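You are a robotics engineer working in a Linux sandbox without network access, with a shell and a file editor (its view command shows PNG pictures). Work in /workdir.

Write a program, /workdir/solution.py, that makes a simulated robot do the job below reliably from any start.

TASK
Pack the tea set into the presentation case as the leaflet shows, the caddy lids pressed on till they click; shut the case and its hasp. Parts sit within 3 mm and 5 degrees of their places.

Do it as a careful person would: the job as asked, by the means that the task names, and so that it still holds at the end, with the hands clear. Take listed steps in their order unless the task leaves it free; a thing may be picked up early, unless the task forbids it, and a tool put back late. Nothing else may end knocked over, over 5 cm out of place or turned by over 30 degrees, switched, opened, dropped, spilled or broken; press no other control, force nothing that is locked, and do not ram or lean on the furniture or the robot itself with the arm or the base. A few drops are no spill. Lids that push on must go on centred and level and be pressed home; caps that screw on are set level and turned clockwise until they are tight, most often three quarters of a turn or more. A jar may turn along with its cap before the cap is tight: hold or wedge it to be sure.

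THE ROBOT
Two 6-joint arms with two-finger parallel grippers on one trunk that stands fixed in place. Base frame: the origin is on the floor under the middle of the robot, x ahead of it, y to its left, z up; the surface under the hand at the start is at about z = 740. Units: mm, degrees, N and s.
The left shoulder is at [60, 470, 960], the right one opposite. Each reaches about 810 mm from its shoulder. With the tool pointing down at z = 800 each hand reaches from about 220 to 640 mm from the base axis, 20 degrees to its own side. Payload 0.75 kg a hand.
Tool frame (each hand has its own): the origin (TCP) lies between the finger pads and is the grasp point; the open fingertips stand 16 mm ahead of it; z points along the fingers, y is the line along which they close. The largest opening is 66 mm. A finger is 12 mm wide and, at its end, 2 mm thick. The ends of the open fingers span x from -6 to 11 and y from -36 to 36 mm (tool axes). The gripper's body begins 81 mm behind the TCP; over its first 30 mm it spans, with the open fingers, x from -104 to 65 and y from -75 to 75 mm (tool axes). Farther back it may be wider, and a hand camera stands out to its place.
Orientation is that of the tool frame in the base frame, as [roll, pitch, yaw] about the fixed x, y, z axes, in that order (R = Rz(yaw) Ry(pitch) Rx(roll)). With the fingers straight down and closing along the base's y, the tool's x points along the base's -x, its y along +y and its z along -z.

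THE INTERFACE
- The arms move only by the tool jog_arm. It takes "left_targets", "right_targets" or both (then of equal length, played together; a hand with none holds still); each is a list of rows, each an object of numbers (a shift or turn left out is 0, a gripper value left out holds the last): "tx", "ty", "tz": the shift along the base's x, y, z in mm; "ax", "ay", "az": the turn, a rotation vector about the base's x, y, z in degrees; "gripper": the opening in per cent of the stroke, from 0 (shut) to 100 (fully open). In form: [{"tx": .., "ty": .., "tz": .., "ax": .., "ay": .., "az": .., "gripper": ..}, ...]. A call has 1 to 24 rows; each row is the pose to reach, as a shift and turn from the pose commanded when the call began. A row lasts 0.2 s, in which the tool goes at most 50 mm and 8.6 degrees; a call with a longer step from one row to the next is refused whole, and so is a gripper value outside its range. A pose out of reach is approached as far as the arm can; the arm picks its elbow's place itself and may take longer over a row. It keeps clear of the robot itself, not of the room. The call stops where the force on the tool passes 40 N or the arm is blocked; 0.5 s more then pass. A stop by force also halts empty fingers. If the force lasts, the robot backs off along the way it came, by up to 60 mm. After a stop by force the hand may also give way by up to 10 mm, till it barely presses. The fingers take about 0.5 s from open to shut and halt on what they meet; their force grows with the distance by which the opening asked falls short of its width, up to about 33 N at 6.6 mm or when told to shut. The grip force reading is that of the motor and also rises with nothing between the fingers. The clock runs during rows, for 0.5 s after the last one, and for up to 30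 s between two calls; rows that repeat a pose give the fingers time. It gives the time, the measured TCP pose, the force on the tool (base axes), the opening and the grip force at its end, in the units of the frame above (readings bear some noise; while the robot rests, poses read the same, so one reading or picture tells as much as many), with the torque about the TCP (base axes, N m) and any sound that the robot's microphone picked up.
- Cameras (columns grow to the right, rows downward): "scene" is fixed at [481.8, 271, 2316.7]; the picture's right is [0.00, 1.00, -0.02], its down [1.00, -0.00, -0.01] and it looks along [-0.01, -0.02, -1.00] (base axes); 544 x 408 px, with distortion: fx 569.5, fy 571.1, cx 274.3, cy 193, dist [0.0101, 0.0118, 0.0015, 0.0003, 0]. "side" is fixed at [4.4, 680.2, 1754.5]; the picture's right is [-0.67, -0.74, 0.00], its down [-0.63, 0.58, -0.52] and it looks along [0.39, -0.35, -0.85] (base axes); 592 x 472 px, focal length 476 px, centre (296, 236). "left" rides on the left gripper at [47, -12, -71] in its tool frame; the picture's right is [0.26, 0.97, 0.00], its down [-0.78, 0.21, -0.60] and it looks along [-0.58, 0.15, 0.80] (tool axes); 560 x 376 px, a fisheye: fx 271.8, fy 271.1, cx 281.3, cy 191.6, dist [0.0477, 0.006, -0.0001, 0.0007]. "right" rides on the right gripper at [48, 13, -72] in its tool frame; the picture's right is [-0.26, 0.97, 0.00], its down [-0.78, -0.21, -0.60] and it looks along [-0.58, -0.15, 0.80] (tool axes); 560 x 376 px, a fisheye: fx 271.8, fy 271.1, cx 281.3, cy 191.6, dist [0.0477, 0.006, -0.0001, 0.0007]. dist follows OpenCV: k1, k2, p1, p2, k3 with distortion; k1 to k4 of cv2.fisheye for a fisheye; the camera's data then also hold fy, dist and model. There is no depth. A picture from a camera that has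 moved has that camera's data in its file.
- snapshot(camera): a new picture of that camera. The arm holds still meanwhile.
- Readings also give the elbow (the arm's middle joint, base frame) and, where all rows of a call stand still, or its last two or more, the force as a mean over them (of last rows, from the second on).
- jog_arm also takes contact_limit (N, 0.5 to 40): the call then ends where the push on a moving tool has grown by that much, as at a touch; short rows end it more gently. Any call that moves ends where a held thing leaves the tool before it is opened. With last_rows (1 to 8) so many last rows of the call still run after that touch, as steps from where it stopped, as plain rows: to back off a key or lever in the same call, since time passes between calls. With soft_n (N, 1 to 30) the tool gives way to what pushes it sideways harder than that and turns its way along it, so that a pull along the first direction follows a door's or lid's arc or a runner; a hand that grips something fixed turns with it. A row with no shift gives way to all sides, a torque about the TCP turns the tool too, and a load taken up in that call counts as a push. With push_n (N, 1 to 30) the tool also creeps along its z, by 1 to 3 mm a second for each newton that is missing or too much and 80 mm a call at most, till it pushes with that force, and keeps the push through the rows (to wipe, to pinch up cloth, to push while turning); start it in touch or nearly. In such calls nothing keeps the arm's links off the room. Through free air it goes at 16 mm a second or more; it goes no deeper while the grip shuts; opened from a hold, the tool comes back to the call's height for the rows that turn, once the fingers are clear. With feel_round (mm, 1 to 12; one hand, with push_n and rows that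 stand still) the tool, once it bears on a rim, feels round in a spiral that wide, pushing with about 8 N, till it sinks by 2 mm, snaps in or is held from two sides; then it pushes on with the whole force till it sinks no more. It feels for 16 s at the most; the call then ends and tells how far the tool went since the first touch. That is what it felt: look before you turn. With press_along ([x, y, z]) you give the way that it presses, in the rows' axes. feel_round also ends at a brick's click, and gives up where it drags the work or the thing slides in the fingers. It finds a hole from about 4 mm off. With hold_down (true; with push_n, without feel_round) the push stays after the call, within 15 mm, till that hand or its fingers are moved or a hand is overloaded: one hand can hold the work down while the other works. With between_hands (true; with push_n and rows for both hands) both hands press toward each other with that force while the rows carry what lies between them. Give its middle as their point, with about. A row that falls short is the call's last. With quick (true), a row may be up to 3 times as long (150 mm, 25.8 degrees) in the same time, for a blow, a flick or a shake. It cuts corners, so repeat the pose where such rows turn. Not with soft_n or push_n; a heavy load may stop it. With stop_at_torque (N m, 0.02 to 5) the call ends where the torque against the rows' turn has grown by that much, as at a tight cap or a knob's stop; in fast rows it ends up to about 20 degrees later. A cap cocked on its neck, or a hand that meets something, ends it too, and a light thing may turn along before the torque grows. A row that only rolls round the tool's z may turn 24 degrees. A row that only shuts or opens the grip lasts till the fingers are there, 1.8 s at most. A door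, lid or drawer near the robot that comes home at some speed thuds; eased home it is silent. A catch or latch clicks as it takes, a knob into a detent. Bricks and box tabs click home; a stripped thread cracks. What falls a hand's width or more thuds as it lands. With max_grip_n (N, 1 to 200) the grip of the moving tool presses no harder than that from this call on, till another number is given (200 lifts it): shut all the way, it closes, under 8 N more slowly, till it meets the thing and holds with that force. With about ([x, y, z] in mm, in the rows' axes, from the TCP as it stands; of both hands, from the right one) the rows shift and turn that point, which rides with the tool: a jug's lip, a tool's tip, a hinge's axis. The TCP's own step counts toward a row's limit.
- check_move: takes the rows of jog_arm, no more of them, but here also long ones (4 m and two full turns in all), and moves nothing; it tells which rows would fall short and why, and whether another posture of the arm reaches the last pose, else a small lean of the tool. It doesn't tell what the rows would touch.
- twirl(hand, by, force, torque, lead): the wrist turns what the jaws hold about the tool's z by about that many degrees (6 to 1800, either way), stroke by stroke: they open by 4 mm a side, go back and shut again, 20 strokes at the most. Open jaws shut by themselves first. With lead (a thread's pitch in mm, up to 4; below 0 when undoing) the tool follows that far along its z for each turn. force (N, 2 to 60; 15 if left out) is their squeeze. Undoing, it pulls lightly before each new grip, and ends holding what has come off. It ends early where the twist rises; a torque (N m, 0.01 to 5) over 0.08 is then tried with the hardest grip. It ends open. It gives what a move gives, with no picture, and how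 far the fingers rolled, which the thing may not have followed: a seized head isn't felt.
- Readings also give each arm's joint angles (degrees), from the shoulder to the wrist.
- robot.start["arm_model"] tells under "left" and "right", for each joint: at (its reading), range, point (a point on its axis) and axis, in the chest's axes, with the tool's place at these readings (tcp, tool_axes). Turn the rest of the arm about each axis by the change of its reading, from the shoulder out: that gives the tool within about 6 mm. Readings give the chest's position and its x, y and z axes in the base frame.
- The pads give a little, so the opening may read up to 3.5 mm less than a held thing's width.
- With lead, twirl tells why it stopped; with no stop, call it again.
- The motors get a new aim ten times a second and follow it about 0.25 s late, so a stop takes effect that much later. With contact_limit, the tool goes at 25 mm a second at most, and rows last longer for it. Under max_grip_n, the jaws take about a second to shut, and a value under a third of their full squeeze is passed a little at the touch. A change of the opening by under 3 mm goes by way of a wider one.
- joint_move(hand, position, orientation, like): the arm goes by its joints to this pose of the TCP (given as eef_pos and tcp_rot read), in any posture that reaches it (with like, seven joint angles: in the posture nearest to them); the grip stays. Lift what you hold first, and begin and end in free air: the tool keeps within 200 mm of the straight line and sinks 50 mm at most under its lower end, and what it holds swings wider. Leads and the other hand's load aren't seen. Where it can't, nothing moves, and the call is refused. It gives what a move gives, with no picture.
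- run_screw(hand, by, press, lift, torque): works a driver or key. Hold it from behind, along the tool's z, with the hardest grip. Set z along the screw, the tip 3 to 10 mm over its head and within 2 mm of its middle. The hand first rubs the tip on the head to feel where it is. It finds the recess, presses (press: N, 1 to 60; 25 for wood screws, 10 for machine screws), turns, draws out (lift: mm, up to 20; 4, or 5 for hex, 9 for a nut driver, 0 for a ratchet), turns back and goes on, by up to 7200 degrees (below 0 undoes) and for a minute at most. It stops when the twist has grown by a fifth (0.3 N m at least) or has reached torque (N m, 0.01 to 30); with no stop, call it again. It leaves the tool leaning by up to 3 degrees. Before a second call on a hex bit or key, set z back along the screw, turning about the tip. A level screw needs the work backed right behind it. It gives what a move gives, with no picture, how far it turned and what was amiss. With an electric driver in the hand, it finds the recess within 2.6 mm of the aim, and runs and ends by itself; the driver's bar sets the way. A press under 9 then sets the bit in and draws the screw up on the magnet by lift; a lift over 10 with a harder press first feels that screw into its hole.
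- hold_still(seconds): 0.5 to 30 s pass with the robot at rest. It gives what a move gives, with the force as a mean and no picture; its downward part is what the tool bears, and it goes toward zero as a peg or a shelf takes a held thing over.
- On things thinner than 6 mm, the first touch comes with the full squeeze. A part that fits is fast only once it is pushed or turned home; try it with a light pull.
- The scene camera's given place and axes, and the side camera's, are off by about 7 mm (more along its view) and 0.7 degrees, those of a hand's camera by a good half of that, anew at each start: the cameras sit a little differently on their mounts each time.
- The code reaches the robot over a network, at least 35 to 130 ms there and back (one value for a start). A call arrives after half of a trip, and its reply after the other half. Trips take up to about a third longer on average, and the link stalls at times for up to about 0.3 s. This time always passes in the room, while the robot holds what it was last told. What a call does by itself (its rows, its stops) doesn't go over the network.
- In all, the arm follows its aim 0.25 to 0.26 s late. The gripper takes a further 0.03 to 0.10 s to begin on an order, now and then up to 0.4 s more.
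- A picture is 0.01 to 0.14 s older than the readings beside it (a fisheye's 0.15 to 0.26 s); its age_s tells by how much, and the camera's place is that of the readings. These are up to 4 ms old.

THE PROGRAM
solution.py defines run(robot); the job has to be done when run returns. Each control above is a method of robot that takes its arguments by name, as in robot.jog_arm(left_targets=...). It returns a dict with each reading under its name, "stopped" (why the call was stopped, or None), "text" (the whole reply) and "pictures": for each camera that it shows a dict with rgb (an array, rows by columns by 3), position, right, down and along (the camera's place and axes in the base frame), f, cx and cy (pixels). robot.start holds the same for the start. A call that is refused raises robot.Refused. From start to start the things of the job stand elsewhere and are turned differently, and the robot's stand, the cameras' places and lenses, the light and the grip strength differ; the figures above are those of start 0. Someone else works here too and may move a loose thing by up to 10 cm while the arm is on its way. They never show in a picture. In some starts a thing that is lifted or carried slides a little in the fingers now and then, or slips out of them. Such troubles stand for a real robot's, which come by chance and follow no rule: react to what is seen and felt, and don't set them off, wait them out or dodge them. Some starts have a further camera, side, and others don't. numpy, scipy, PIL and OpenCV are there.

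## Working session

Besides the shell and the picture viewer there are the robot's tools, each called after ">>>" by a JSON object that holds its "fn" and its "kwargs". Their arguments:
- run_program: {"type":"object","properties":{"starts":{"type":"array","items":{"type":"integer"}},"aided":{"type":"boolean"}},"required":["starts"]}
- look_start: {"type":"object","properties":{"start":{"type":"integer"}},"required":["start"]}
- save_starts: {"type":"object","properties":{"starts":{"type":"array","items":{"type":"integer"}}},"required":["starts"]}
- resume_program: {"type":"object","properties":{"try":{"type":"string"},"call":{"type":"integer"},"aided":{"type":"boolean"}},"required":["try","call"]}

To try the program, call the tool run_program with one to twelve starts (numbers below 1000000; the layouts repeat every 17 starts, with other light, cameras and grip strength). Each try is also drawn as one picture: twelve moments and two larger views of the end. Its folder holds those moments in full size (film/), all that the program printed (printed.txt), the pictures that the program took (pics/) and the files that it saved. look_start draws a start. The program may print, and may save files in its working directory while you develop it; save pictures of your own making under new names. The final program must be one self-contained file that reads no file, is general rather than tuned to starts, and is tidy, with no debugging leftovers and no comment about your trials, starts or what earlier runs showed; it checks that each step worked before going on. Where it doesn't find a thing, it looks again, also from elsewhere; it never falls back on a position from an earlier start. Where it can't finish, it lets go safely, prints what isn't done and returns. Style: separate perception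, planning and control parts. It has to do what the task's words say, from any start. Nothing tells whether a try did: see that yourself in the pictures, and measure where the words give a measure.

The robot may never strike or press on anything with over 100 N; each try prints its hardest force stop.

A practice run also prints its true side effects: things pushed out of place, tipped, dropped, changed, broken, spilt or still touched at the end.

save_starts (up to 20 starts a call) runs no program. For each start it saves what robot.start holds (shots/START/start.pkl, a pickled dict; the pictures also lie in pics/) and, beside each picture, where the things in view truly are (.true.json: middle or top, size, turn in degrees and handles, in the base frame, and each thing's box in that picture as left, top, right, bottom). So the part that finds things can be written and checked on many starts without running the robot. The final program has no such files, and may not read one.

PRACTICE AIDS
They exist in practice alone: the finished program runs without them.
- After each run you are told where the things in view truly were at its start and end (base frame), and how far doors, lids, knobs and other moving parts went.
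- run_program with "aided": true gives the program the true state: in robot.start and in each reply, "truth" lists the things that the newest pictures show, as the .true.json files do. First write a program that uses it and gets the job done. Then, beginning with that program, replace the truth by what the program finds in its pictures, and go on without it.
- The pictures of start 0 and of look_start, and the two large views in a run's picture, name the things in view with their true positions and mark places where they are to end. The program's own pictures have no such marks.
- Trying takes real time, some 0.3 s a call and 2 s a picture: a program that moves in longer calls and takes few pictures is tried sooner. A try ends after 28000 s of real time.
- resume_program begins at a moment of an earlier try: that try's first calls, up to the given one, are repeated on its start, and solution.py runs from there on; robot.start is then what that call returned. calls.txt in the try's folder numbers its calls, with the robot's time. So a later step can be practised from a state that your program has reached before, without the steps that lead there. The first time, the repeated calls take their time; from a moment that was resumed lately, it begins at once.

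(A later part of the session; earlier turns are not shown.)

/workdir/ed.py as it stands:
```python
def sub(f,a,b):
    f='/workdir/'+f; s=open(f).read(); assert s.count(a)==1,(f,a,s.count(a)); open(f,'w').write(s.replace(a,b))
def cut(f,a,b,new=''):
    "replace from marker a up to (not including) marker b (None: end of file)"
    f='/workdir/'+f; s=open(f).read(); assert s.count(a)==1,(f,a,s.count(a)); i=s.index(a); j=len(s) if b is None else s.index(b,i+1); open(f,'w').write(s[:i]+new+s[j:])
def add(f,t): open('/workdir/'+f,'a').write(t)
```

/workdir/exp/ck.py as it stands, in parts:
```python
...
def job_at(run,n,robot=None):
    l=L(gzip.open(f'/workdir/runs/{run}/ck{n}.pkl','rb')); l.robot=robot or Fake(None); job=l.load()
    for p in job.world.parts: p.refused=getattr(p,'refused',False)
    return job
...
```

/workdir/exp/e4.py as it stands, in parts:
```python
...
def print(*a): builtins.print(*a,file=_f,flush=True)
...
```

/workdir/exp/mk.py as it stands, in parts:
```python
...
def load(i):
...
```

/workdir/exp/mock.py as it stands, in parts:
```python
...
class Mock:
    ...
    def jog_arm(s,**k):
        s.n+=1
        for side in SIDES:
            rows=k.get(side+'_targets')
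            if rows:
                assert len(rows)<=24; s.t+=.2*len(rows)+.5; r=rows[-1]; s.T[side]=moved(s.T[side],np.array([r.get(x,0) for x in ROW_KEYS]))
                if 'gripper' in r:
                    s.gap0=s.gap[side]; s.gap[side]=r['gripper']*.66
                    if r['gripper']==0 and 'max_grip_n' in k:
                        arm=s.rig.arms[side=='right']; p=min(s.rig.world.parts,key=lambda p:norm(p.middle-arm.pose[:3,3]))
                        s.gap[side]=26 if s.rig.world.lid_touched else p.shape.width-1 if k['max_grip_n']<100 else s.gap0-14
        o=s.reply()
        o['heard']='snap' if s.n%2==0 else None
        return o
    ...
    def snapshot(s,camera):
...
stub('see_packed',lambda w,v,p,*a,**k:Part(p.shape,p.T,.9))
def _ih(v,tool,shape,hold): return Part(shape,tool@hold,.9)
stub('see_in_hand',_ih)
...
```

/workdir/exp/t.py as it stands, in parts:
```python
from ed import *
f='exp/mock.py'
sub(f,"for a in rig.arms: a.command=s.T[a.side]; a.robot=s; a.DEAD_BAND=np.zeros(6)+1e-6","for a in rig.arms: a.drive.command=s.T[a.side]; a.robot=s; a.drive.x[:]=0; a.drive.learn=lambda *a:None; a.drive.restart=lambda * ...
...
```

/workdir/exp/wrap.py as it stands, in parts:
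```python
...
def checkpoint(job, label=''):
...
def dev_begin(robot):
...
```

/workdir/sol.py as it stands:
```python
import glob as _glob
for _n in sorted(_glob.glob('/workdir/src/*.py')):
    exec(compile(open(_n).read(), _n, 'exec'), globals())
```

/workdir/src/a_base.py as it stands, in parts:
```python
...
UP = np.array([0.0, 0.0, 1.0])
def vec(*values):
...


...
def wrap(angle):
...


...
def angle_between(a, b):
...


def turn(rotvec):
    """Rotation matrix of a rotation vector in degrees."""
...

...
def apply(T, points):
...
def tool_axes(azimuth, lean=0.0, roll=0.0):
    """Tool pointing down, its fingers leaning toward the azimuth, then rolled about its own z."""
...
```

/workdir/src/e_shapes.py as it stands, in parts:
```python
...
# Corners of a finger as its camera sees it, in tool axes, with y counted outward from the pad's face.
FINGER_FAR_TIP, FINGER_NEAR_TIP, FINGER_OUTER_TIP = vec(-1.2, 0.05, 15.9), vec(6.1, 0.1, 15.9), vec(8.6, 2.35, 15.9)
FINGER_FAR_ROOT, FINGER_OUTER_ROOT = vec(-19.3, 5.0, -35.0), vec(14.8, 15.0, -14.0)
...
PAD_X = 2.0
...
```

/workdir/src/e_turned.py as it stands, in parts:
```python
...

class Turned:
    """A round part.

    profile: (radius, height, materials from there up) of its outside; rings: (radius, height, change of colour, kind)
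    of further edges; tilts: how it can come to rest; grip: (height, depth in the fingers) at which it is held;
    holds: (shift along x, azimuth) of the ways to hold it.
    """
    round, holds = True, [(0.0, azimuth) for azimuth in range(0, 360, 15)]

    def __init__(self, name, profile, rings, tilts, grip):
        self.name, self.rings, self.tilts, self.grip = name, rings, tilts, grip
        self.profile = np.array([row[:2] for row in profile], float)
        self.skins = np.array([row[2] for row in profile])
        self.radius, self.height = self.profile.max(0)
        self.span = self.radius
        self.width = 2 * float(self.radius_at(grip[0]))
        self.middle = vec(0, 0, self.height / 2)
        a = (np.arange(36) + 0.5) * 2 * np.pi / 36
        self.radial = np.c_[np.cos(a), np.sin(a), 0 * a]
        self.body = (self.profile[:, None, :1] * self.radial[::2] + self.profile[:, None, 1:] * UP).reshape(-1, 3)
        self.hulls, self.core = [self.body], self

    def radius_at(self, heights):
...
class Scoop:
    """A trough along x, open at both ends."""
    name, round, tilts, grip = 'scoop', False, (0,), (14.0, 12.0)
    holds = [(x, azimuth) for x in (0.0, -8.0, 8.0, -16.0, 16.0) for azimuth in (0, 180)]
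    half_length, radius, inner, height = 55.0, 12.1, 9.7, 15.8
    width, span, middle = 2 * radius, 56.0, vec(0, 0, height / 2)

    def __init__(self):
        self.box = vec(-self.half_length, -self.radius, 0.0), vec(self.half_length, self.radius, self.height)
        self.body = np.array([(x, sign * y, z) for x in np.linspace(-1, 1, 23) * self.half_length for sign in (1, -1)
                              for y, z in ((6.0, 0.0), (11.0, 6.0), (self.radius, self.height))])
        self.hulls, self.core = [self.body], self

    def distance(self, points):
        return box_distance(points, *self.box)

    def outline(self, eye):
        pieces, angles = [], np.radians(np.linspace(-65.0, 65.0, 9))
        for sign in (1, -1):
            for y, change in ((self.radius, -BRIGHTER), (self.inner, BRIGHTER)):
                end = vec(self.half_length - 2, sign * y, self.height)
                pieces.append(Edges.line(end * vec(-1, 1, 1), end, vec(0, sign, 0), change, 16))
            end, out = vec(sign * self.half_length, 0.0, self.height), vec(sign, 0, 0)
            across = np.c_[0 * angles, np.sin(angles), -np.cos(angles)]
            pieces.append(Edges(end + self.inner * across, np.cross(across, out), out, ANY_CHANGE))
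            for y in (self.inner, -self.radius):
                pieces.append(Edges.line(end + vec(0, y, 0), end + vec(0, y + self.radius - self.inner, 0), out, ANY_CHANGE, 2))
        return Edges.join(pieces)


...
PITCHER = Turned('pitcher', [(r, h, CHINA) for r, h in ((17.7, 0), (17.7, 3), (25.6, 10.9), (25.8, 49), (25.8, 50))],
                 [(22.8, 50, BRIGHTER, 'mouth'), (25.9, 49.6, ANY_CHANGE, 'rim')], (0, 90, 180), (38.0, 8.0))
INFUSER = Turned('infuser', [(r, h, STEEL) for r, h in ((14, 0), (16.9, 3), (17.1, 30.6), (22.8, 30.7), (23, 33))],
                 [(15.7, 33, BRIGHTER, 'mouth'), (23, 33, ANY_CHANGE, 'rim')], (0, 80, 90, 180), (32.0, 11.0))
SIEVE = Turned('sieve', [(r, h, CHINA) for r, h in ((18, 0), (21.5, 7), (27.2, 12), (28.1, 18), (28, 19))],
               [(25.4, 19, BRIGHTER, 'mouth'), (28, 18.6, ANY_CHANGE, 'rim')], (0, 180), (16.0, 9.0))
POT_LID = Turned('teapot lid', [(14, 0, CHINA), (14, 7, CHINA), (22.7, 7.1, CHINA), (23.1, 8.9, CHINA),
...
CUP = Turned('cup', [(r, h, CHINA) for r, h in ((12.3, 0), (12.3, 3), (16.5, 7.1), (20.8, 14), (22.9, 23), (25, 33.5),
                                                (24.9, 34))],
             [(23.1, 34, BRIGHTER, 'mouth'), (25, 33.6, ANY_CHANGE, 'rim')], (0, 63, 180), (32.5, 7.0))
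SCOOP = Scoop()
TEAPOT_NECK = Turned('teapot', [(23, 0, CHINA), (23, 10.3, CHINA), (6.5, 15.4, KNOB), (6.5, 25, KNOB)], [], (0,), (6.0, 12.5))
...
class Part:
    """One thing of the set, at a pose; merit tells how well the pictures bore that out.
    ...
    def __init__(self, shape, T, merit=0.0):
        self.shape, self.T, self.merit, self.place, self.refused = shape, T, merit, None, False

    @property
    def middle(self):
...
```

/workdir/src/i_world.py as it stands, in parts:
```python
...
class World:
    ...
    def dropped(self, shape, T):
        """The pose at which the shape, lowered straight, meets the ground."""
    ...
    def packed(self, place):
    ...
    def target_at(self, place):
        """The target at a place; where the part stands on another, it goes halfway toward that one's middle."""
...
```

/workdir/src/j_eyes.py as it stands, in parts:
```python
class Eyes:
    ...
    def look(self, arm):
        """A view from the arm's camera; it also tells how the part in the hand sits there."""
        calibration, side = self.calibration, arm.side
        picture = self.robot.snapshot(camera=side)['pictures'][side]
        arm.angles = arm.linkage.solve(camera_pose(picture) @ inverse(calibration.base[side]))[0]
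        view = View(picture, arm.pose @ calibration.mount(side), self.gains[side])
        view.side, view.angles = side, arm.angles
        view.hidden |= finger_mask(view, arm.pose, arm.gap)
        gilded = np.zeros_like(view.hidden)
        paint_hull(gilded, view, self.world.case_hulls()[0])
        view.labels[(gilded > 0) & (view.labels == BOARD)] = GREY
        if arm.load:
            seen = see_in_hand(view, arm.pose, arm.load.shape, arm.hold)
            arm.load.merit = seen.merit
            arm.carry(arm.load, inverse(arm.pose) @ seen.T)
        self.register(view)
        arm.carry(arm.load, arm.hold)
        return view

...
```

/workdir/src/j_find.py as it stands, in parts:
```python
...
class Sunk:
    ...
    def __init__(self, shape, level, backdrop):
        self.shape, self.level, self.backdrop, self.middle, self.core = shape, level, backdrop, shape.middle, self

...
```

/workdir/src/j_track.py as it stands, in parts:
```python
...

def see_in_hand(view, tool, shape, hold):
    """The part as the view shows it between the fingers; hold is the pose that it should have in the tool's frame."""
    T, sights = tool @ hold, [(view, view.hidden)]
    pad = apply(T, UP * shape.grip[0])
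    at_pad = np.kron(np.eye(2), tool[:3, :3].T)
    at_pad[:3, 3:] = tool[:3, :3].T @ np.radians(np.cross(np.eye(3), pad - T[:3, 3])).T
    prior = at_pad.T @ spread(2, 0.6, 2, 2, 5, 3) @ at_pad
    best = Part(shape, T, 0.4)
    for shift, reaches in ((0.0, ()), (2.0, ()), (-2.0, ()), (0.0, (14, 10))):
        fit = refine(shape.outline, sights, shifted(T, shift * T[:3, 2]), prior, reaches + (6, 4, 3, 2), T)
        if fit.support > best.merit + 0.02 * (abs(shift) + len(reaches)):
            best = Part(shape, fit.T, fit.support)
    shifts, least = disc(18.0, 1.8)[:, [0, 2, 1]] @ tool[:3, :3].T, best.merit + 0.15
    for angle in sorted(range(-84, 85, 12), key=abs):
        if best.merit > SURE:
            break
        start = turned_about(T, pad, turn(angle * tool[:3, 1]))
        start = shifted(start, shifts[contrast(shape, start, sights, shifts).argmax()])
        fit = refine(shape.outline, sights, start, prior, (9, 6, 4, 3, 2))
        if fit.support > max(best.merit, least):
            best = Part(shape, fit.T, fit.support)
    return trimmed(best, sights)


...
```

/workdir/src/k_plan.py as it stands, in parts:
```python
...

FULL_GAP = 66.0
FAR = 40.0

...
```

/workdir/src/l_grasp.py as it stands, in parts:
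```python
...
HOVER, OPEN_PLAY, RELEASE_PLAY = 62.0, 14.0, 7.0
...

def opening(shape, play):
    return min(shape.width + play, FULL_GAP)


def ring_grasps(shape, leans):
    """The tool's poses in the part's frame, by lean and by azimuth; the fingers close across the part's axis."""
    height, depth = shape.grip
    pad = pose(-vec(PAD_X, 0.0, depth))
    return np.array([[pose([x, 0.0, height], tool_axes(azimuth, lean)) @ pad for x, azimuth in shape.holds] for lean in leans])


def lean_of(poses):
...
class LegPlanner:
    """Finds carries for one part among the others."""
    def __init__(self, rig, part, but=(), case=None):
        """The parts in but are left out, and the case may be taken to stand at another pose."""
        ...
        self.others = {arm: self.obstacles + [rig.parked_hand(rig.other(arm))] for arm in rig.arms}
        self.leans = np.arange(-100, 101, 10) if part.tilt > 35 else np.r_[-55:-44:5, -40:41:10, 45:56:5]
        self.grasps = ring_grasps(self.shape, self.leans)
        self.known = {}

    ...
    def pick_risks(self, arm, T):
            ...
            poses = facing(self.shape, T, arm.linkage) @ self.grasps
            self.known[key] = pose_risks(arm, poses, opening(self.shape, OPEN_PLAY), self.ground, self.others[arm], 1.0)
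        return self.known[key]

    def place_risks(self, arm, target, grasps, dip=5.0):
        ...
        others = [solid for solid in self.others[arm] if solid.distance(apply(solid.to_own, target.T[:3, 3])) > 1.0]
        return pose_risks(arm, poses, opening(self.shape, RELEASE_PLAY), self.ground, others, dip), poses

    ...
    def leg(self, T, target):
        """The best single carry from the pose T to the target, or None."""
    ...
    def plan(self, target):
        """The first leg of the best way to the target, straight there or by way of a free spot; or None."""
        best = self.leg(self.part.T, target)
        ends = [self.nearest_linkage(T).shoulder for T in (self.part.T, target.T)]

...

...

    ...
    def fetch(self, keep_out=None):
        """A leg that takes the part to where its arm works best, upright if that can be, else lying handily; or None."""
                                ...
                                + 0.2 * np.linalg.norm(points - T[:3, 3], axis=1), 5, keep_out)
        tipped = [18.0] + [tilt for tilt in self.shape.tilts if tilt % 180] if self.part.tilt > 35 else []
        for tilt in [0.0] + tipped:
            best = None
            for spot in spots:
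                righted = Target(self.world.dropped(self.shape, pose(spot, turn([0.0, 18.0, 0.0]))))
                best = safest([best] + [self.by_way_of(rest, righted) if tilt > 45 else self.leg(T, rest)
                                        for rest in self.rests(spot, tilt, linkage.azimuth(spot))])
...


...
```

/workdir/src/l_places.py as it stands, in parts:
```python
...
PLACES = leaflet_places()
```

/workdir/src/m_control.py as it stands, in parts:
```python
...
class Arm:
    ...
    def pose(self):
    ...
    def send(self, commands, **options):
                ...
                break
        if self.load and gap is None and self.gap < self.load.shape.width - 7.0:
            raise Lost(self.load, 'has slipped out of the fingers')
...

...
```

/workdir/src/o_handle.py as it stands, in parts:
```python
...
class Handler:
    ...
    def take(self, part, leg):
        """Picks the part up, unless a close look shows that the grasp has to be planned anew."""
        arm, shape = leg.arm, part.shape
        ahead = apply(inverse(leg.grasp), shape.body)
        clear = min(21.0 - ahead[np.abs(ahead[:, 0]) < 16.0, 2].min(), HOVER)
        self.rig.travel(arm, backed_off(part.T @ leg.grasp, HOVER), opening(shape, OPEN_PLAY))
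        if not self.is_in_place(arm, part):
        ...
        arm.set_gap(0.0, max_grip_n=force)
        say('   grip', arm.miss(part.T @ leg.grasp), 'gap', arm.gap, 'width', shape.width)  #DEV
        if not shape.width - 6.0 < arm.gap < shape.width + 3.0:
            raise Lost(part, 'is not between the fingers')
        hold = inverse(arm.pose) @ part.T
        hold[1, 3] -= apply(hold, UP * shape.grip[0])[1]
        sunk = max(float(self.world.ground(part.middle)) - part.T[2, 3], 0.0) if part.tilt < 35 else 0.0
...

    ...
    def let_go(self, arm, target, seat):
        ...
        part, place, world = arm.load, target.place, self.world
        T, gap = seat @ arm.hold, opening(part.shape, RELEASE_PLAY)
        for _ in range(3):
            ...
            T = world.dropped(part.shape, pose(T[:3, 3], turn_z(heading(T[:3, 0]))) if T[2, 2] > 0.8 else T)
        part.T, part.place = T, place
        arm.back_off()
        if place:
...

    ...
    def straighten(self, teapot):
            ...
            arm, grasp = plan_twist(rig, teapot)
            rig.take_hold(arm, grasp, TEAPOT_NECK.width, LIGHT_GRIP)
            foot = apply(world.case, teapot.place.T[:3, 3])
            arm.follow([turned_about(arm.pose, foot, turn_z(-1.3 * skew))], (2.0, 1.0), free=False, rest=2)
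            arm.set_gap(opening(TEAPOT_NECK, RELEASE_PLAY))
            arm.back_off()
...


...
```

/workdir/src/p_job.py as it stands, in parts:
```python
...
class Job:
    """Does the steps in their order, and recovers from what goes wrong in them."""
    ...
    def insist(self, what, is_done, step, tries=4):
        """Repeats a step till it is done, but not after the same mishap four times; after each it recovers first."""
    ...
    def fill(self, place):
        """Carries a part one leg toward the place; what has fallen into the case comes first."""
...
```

```bash
cd /workdir; python3 - <<'E'
from ed import *
f='src/e_turned.py'
sub(f,'''class Turned:
    """A round part.
''','''UPSIDE_DOWN = 125.0


class Grip:
    """Where a part is held: at which height on it, how deep in the fingers, and how wide it is there."""

    def __init__(self, height, depth, width):
        self.height, self.depth, self.width = height, depth, width

    def opening(self, play):
        return min(self.width + play, FULL_GAP)


class Turned:
    """A round part.
''')
sub(f,'''    of further edges; tilts: how it can come to rest; grip: (height, depth in the fingers) at which it is held;
    holds: (shift along x, azimuth) of the ways to hold it.''','''    of further edges; tilts: how it can come to rest; grips: (height, depth in the fingers) at which it is held, the
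    last one when it is upside down; holds: (shift along x, azimuth) of the ways to hold it.''')
sub(f,"""rings, tilts, grip):
        self.name, self.rings, self.tilts, self.grip = name, rings, tilts, grip""","""rings, tilts, *grips):
        self.name, self.rings, self.tilts = name, rings, tilts""")
sub(f,"        self.width = 2 * float(self.radius_at(grip[0]))\n","        self.grips = [Grip(height, depth, 2 * float(self.radius_at(height))) for height, depth in grips]\n")
sub(f,"name, round, tilts, grip = 'scoop', False, (0,), (14.0, 12.0)","name, round, tilts = 'scoop', False, (0,)")
sub(f,"width, span, middle = 2 * radius, 56.0, vec(0, 0, height / 2)","grips, span, middle = [Grip(14.0, 12.0, 2 * radius)], 56.0, vec(0, 0, height / 2)")
sub(f,"(0, 90, 180), (38.0, 8.0))","(0, 90, 180), (38.0, 8.0), (22.0, 8.0))")
sub(f,"(0, 80, 90, 180), (32.0, 11.0))","(0, 80, 90, 180), (32.0, 11.0), (14.0, 8.0))")
sub(f,"(0, 180), (16.0, 9.0))","(0, 180), (16.0, 9.0), (13.5, 13.0))")
sub(f,"(0, 63, 180), (32.5, 7.0))","(0, 63, 180), (32.5, 7.0), (24.0, 11.0))")
sub(f,"""        self.shape, self.T, self.merit, self.place, self.refused = shape, T, merit, None, False
""","""        self.shape, self.T, self.merit, self.place, self.refused = shape, T, merit, None, False
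        self.grip = shape.grips[-1 if self.tilt > UPSIDE_DOWN else 0]
""")
sub('src/k_plan.py',"FULL_GAP = 66.0\n","")
sub('src/e_shapes.py',"FINGER_FAR_TIP, FINGER_NEAR_TIP, FINGER_OUTER_TIP = ","FULL_GAP = 66.0\nFINGER_FAR_TIP, FINGER_NEAR_TIP, FINGER_OUTER_TIP = ")
sub('src/j_find.py',"self.shape, self.level, self.backdrop, self.middle, self.core = shape, level, backdrop, shape.middle, self","self.shape, self.level, self.backdrop = shape, level, backdrop\n        self.middle, self.grips, self.core = shape.middle, shape.grips, self")
sub('src/j_eyes.py',"see_in_hand(view, arm.pose, arm.load.shape, arm.hold)","see_in_hand(view, arm.pose, arm.load, arm.hold)")
f='src/j_track.py'
sub(f,"def see_in_hand(view, tool, shape, hold):","def see_in_hand(view, tool, part, hold):")
sub(f,"""    T, sights = tool @ hold, [(view, view.hidden)]
    pad = apply(T, UP * shape.grip[0])""","""    shape, T, sights = part.shape, tool @ hold, [(view, view.hidden)]
    pad = apply(T, UP * part.grip.height)""")
f='src/l_grasp.py'
cut(f,"def opening(shape, play):","def ring_grasps","")
sub(f,"def ring_grasps(shape, leans):","def ring_grasps(part, leans):")
sub(f,"""    height, depth = shape.grip
    pad = pose(-vec(PAD_X, 0.0, depth))
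    return np.array([[pose([x, 0.0, height], tool_axes(azimuth, lean)) @ pad for x, azimuth in shape.holds] for lean in leans])""",
"""    pad = pose(-vec(PAD_X, 0.0, part.grip.depth))
    return np.array([[pose([x, 0.0, part.grip.height], tool_axes(azimuth, lean)) @ pad
                      for x, azimuth in part.shape.holds] for lean in leans])""")
sub(f,"""        self.grasps = ring_grasps(self.shape, self.leans)
""","""        self.grasps = ring_grasps(part, self.leans + 180 * (part.tilt > UPSIDE_DOWN))
""")
sub(f,"np.arange(-100, 101, 10) if part.tilt > 35 else","np.arange(-100, 101, 10) if 35 < part.tilt < UPSIDE_DOWN else")
sub(f,"opening(self.shape, OPEN_PLAY)","self.part.grip.opening(OPEN_PLAY)")
sub(f,"opening(self.shape, RELEASE_PLAY)","self.part.grip.opening(RELEASE_PLAY)")
sub(f,"""        best = self.leg(self.part.T, target)
        ends =""","""        if self.part.tilt > UPSIDE_DOWN:
            return self.fetch()
        best = self.leg(self.part.T, target)
        ends =""")
sub(f,"""        tipped = [18.0] + [tilt for tilt in self.shape.tilts if tilt % 180] if self.part.tilt > 35 else []
        for tilt in [0.0] + tipped:
""","""        inverted, tilts = self.part.tilt > UPSIDE_DOWN, [0.0]
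        if self.part.tilt > 35:
            tilts = [85.0, 100.0] if inverted else [0.0, 18.0] + [tilt for tilt in self.shape.tilts if tilt % 180]
        for tilt in tilts:
""")
sub(f,"if tilt > 45 else self.leg(T, rest)","if tilt > 45 and not inverted else self.leg(T, rest)")
sub('src/m_control.py',"self.load.shape.width","self.load.grip.width")
f='src/o_handle.py'
sub(f,"arm, shape = leg.arm, part.shape","arm, shape, grip = leg.arm, part.shape, part.grip")
sub(f,"opening(shape, OPEN_PLAY)","grip.opening(OPEN_PLAY)")
sub(f,"'width', shape.width)","'width', grip.width)")
sub(f,"shape.width - 6.0 < arm.gap < shape.width + 3.0","grip.width - 6.0 < arm.gap < grip.width + 3.0")
sub(f,"UP * shape.grip[0]","UP * grip.height")
sub(f,"opening(part.shape, RELEASE_PLAY)","part.grip.opening(RELEASE_PLAY)")
sub(f,"part.T, part.place = T, place\n","part.T, part.place, part.grip = T, place, part.shape.grips[0]\n")
sub(f,"TEAPOT_NECK.width","TEAPOT_NECK.grips[0].width")
sub(f,"opening(TEAPOT_NECK, RELEASE_PLAY)","TEAPOT_NECK.grips[0].opening(RELEASE_PLAY)")
sub('exp/mock.py',"p.shape.width","p.grip.width")
sub('exp/mock.py',"def _ih(v,tool,shape,hold): return Part(shape,","def _ih(v,tool,part,hold): return Part(part.shape,")
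sub('exp/ck.py',"p.refused=getattr(p,'refused',False)","p.refused=getattr(p,'refused',False); p.grip=getattr(p,'grip',Part(p.shape,p.T).grip)")
E
cat exp/rec.py exp/wrap.py; cat > exp/t12.py <<'E'
from ck import *
job=job_at('043_start40',142); rig=job.rig; W=rig.world
p=[p for p in W.parts if p.shape is INFUSER][0]
for shape in (INFUSER,CUP,SIEVE,PITCHER):
  for xy in ([411,549],[330,130],[560,-400],[330,-20]):
    W.parts.remove(p); p=Part(shape,W.dropped(shape,pose([*xy,800],turn([0,180,0])))); W.parts.append(p)
    t=time.time(); leg=LegPlanner(rig,p).plan(W.target_at(PLACES[2]))
    print(shape.name,xy,'%.0fs'%(time.time()-t),leg and (leg.arm.side,round(leg.risk,2),lean_of(p.T@leg.grasp).round(),leg.target.T[:3,3],round(angle_between(leg.target.T[:3,2],UP))))
E
./py exp/t12.py
```

```text
# ---------------- development wrapper (not part of the final program)
import pickle as _pickle
np.set_printoptions(suppress=True, precision=1, linewidth=200)
_LOGF = open('log.txt', 'w')
def say(*a):
    print(*a, file=_LOGF, flush=True)
class Recorder:
    def __init__(s, robot):
        s._r = robot; s.start = robot.start; s.Refused = robot.Refused; s.n = 0; s.last = robot.start
        s._f = open('calls.pkl', 'wb'); s._put('start', {}, robot.start)
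    def _put(s, name, kw, o):
        o = dict(o)
        if o.get('pictures'):
            o['pictures'] = {c: dict(p, rgb=cv2.imencode('.png', np.asarray(p['rgb'])[..., :3], [cv2.IMWRITE_PNG_COMPRESSION, 1])[1].tobytes()) for c, p in o['pictures'].items()}
        _pickle.dump((name, kw, o), s._f); s._f.flush()
    def __getattr__(s, name):
        f = getattr(s._r, name)
        def call(**kw):
            o = f(**kw); s.n += 1; s._put(name, kw, o); s.last = o if 'time_s' in o else s.last
            extra = {k: v for k, v in o.items() if not k.startswith(('left_', 'right_', 'chest')) and k not in ('text', 'pictures', 'truth', 'time_s', 'stops so far') and 'allow a turn' not in k and not k.startswith('stopped in') and v}
            if extra: say('   call', s.n, name, extra)
            return o
        return call
    def note(s, kind, **k):
        _pickle.dump(('note', dict(k, kind=kind, n=s.n), {}), s._f); s._f.flush()

class _Saver(_pickle.Pickler):
    def persistent_id(s, o):
        if isinstance(o, Recorder): return ('robot',)
        if isinstance(o, type) and globals().get(o.__name__) is o and o.__module__ == Recorder.__module__: return ('g', o.__name__)
        if isinstance(o, (Turned, Scoop)): return ('s', o.name)
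        if isinstance(o, Place): return ('p', o.name)
class _Loader(_pickle.Unpickler):
    def persistent_load(s, k):
        if k[0] == 'robot': return s.robot
        if k[0] == 'g': return globals()[k[1]]
        return next(x for x in (TEA_SET if k[0] == 's' else PLACES) if x.name == k[1])
_DEV = {}
def checkpoint(job, label=''):
    robot = _DEV['robot']; n = robot.n + _DEV.get('base', 0)
    say('== checkpoint', n, label, 't', robot.last['time_s'], 'cpu %.0f' % time.process_time())
    import gzip
    for v in job.rig.eyes.blank.values(): v.image = v.raw = v.labels = None; v.inset = np.round(v.inset)
    with gzip.open('ck%d.pkl' % n, 'wb', 1) as f: _Saver(f, 4).dump(job)
def load_checkpoint(path, robot):
    import gzip
    L = _Loader(gzip.open(path, 'rb')); L.robot = robot
    return L.load()
def dev_begin(robot):
    "gives the recorder and the resumed job, if any"
    import os, re
    robot = _DEV['robot'] = Recorder(robot); job = None
    if robot.start['time_s'] > 0:
        run, n = open('/workdir/resume.txt').read().split()
        _DEV['base'] = int(n); job = load_checkpoint('/workdir/runs/%s/ck%s.pkl' % (run, n), robot)
    return robot, job
def dev_view(kind, view, seen, was):
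    robot = _DEV['robot']; d = difference(seen.T, was.T)
    say('   %s #%d %s merit %.2f d %s tilt %.1f' % (kind, robot.n, seen.shape.name, seen.merit, d, seen.tilt), {k[0]: '%d/%d' % tuple(v) for k, v in view.support.items()}, view.astray or '')
    robot.note('view', what=kind, shape=seen.shape.name, T=seen.T, was=was.T, cam=view.T, merit=seen.merit, hidden=np.packbits(view.hidden))
def dev_note(kind, view, world):
    robot = _DEV['robot']
    say('   %s #%d' % (kind, robot.n), {k[0]: '%d/%d' % tuple(v) for k, v in getattr(view, 'support', {}).items()}, getattr(view, 'astray', '') or '')
    robot.note('lidview', what=kind, cam=view.T, case=world.case, lid=world.lid_angle, hidden=np.packbits(view.hidden))
def dev_snap(rig, arm):
    side = arm.side
    picture = rig.robot.snapshot(camera=side)['pictures'][side]
    dev_note('snap', View(picture, arm.pose @ rig.calibration.mount(side)), rig.world)
    if 'side' in _DEV.get('cams', ()): rig.robot.snapshot(camera='side')
def dev_trouble(e):
    import traceback
    say('!! trouble:', e, '' if isinstance(e, Trouble) else traceback.format_exc())
    _DEV['troubles'] = _DEV.get('troubles', 0) + 1
    if _DEV['troubles'] > _DEV.get('most', 7): raise SystemError('too many troubles')
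infuser [411, 549] 1s ('left', np.float64(1.93), np.float64(55.0), array([484.7, 550.3, 768. ]), 85)
infuser [330, 130] 1s ('left', np.float64(1.56), np.float64(40.0), array([446.9, 545. , 768. ]), 85)
infuser [560, -400] 1s ('right', np.float64(7.87), np.float64(40.0), array([ 459. , -269.4,  768. ]), 85)
infuser [330, -20] 1s ('right', np.float64(2.38), np.float64(40.0), array([ 440.6, -275.5,  768. ]), 85)
cup [411, 549] 1s ('left', np.float64(1.92), np.float64(55.0), array([485. , 550.7, 769.9]), 85)
cup [330, 130] 2s ('left', np.float64(0.87), np.float64(30.0), array([450. , 629.7, 770.3]), 100)
cup [560, -400] 2s ('right', np.float64(0.77), np.float64(30.0), array([ 452.9, -208.6,  778.3]), 100)
cup [330, -20] 2s ('right', np.float64(0.73), np.float64(30.0), array([418.4, -98.9, 778.3]), 100)
sieve [411, 549] 2s ('left', np.float64(0.8), np.float64(30.0), array([482.9, 486.3, 778.8]), 100)
sieve [330, 130] 2s ('left', np.float64(0.81), np.float64(30.0), array([420.6, 471.7, 778.8]), 100)
sieve [560, -400] 1s ('right', np.float64(0.73), np.float64(30.0), array([ 441.6, -204.3,  778.8]), 100)
sieve [330, -20] 2s ('right', np.float64(0.83), np.float64(30.0), array([ 434. , -228.9,  778.8]), 100)
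pitcher [411, 549] 1s ('left', np.float64(2.23), np.float64(50.0), array([431.8, 582.4, 772.5]), 85)
pitcher [330, 130] 2s ('left', np.float64(0.75), np.float64(30.0), array([456. , 581.9, 782. ]), 100)
pitcher [560, -400] 1s ('right', np.float64(3.09), np.float64(40.0), array([ 463.1, -276.9,  772.5]), 85)
pitcher [330, -20] 1s ('right', np.float64(1.67), np.float64(40.0), array([410.2, -98.9, 772.5]), 85)
```

```bash
cd /workdir; python3 - <<'E'
from ed import *
sub('src/l_grasp.py',"[85.0, 100.0] if inverted","[100.0, 85.0] if inverted")
sub('exp/wrap.py',"robot)\n    return robot, job","robot)\n        for p in job.world.parts: p.grip = getattr(p, 'grip', Part(p.shape, p.T).grip)\n    return robot, job")
E
cat > exp/e14.py <<'E'
def run(robot):
    robot, job = dev_begin(robot)
    job = job or Job(robot)
    print([(t['name'], t['centre'], t['tilt']) for t in robot.snapshot(camera='scene')['truth'] if t['name'] == 'infuser'])
    place = PLACES[2]
    job.insist('packing the ' + place.name, lambda: job.world.packed(place), lambda: job.fill(place), 12)
    checkpoint(job, 'end')
E
./build exp/rec.py exp/wrap.py exp/e14.py; ./py exp/mock.py 6 | tail -2; echo "043_start40 142" > resume.txt
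```

```text
3665 solution.py
 hasp left lean 42
calls 477 cpu 37
```

>>> {"fn": "resume_program", "kwargs": {"try": "043_start40", "call": 142, "aided": true}}

```text
start 40: the program ran to its end; ended at 359 s after 62 calls; force stops 0; side effects: none; picture: runs/044_start40/film.png
truly, at the start (base frame, mm): presentation case middle [566.0, 143.0, 762.0], turned 175.0 degrees; teapot middle [445.0, 588.0, 773.0], turned -163.0 degrees; infuser middle [428.0, 456.0, 764.0], turned -47.0 degrees; teapot lid middle [516.0, 371.0, 760.0], turned 2.0 degrees; pitcher middle [616.0, 382.0, 773.0], turned 14.0 degrees; tea sieve middle [351.0, 479.0, 757.0], turned -91.0 degrees; red caddy middle [447.0, 386.0, 777.0], turned 16.0 degrees; green caddy middle [617.0, 454.0, 777.0], turned -100.0 degrees; bamboo saucer middle [369.0, -102.0, 755.0], turned -6.0 degrees; flowered cup middle [487.0, -137.0, 765.0], turned 10.0 degrees; bamboo saucer middle [360.0, -188.0, 755.0], turned 152.0 degrees; flowered cup middle [374.0, -283.0, 765.0], turned -149.0 degrees; bamboo saucer middle [592.0, -314.0, 755.0], turned 75.0 degrees; flowered cup middle [603.0, -112.0, 765.0], turned 145.0 degrees; bamboo saucer middle [546.0, -230.0, 755.0], turned 107.0 degrees; flowered cup middle [722.0, -200.0, 757.0], turned 136.0 degrees
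truly, at the end (base frame, mm): presentation case middle [476.0, 133.0, 762.0], turned -89.0 degrees; teapot middle [530.0, 222.0, 774.0], turned -88.0 degrees; infuser middle [530.0, 222.0, 785.0], turned -111.0 degrees; teapot lid middle [516.0, 371.0, 760.0], turned 2.0 degrees; pitcher middle [532.0, 119.0, 777.0], turned -97.0 degrees; tea sieve middle [351.0, 479.0, 757.0], turned -91.0 degrees; red caddy middle [447.0, 385.0, 777.0], turned 16.0 degrees; green caddy middle [617.0, 454.0, 777.0], turned -100.0 degrees; bamboo saucer middle [369.0, -102.0, 755.0], turned -6.0 degrees; flowered cup middle [487.0, -137.0, 765.0], turned 10.0 degrees; bamboo saucer middle [360.0, -188.0, 755.0], turned 152.0 degrees; flowered cup middle [374.0, -283.0, 765.0], turned -149.0 degrees; bamboo saucer middle [592.0, -314.0, 755.0], turned 75.0 degrees; flowered cup middle [603.0, -112.0, 765.0], turned 145.0 degrees; bamboo saucer middle [546.0, -230.0, 755.0], turned 107.0 degrees; flowered cup middle [722.0, -200.0, 757.0], turned 136.0 degrees
[('infuser', [443.0, 491.0, 768.0], 79)]
packing the infuser: the infuser is not where it was
```

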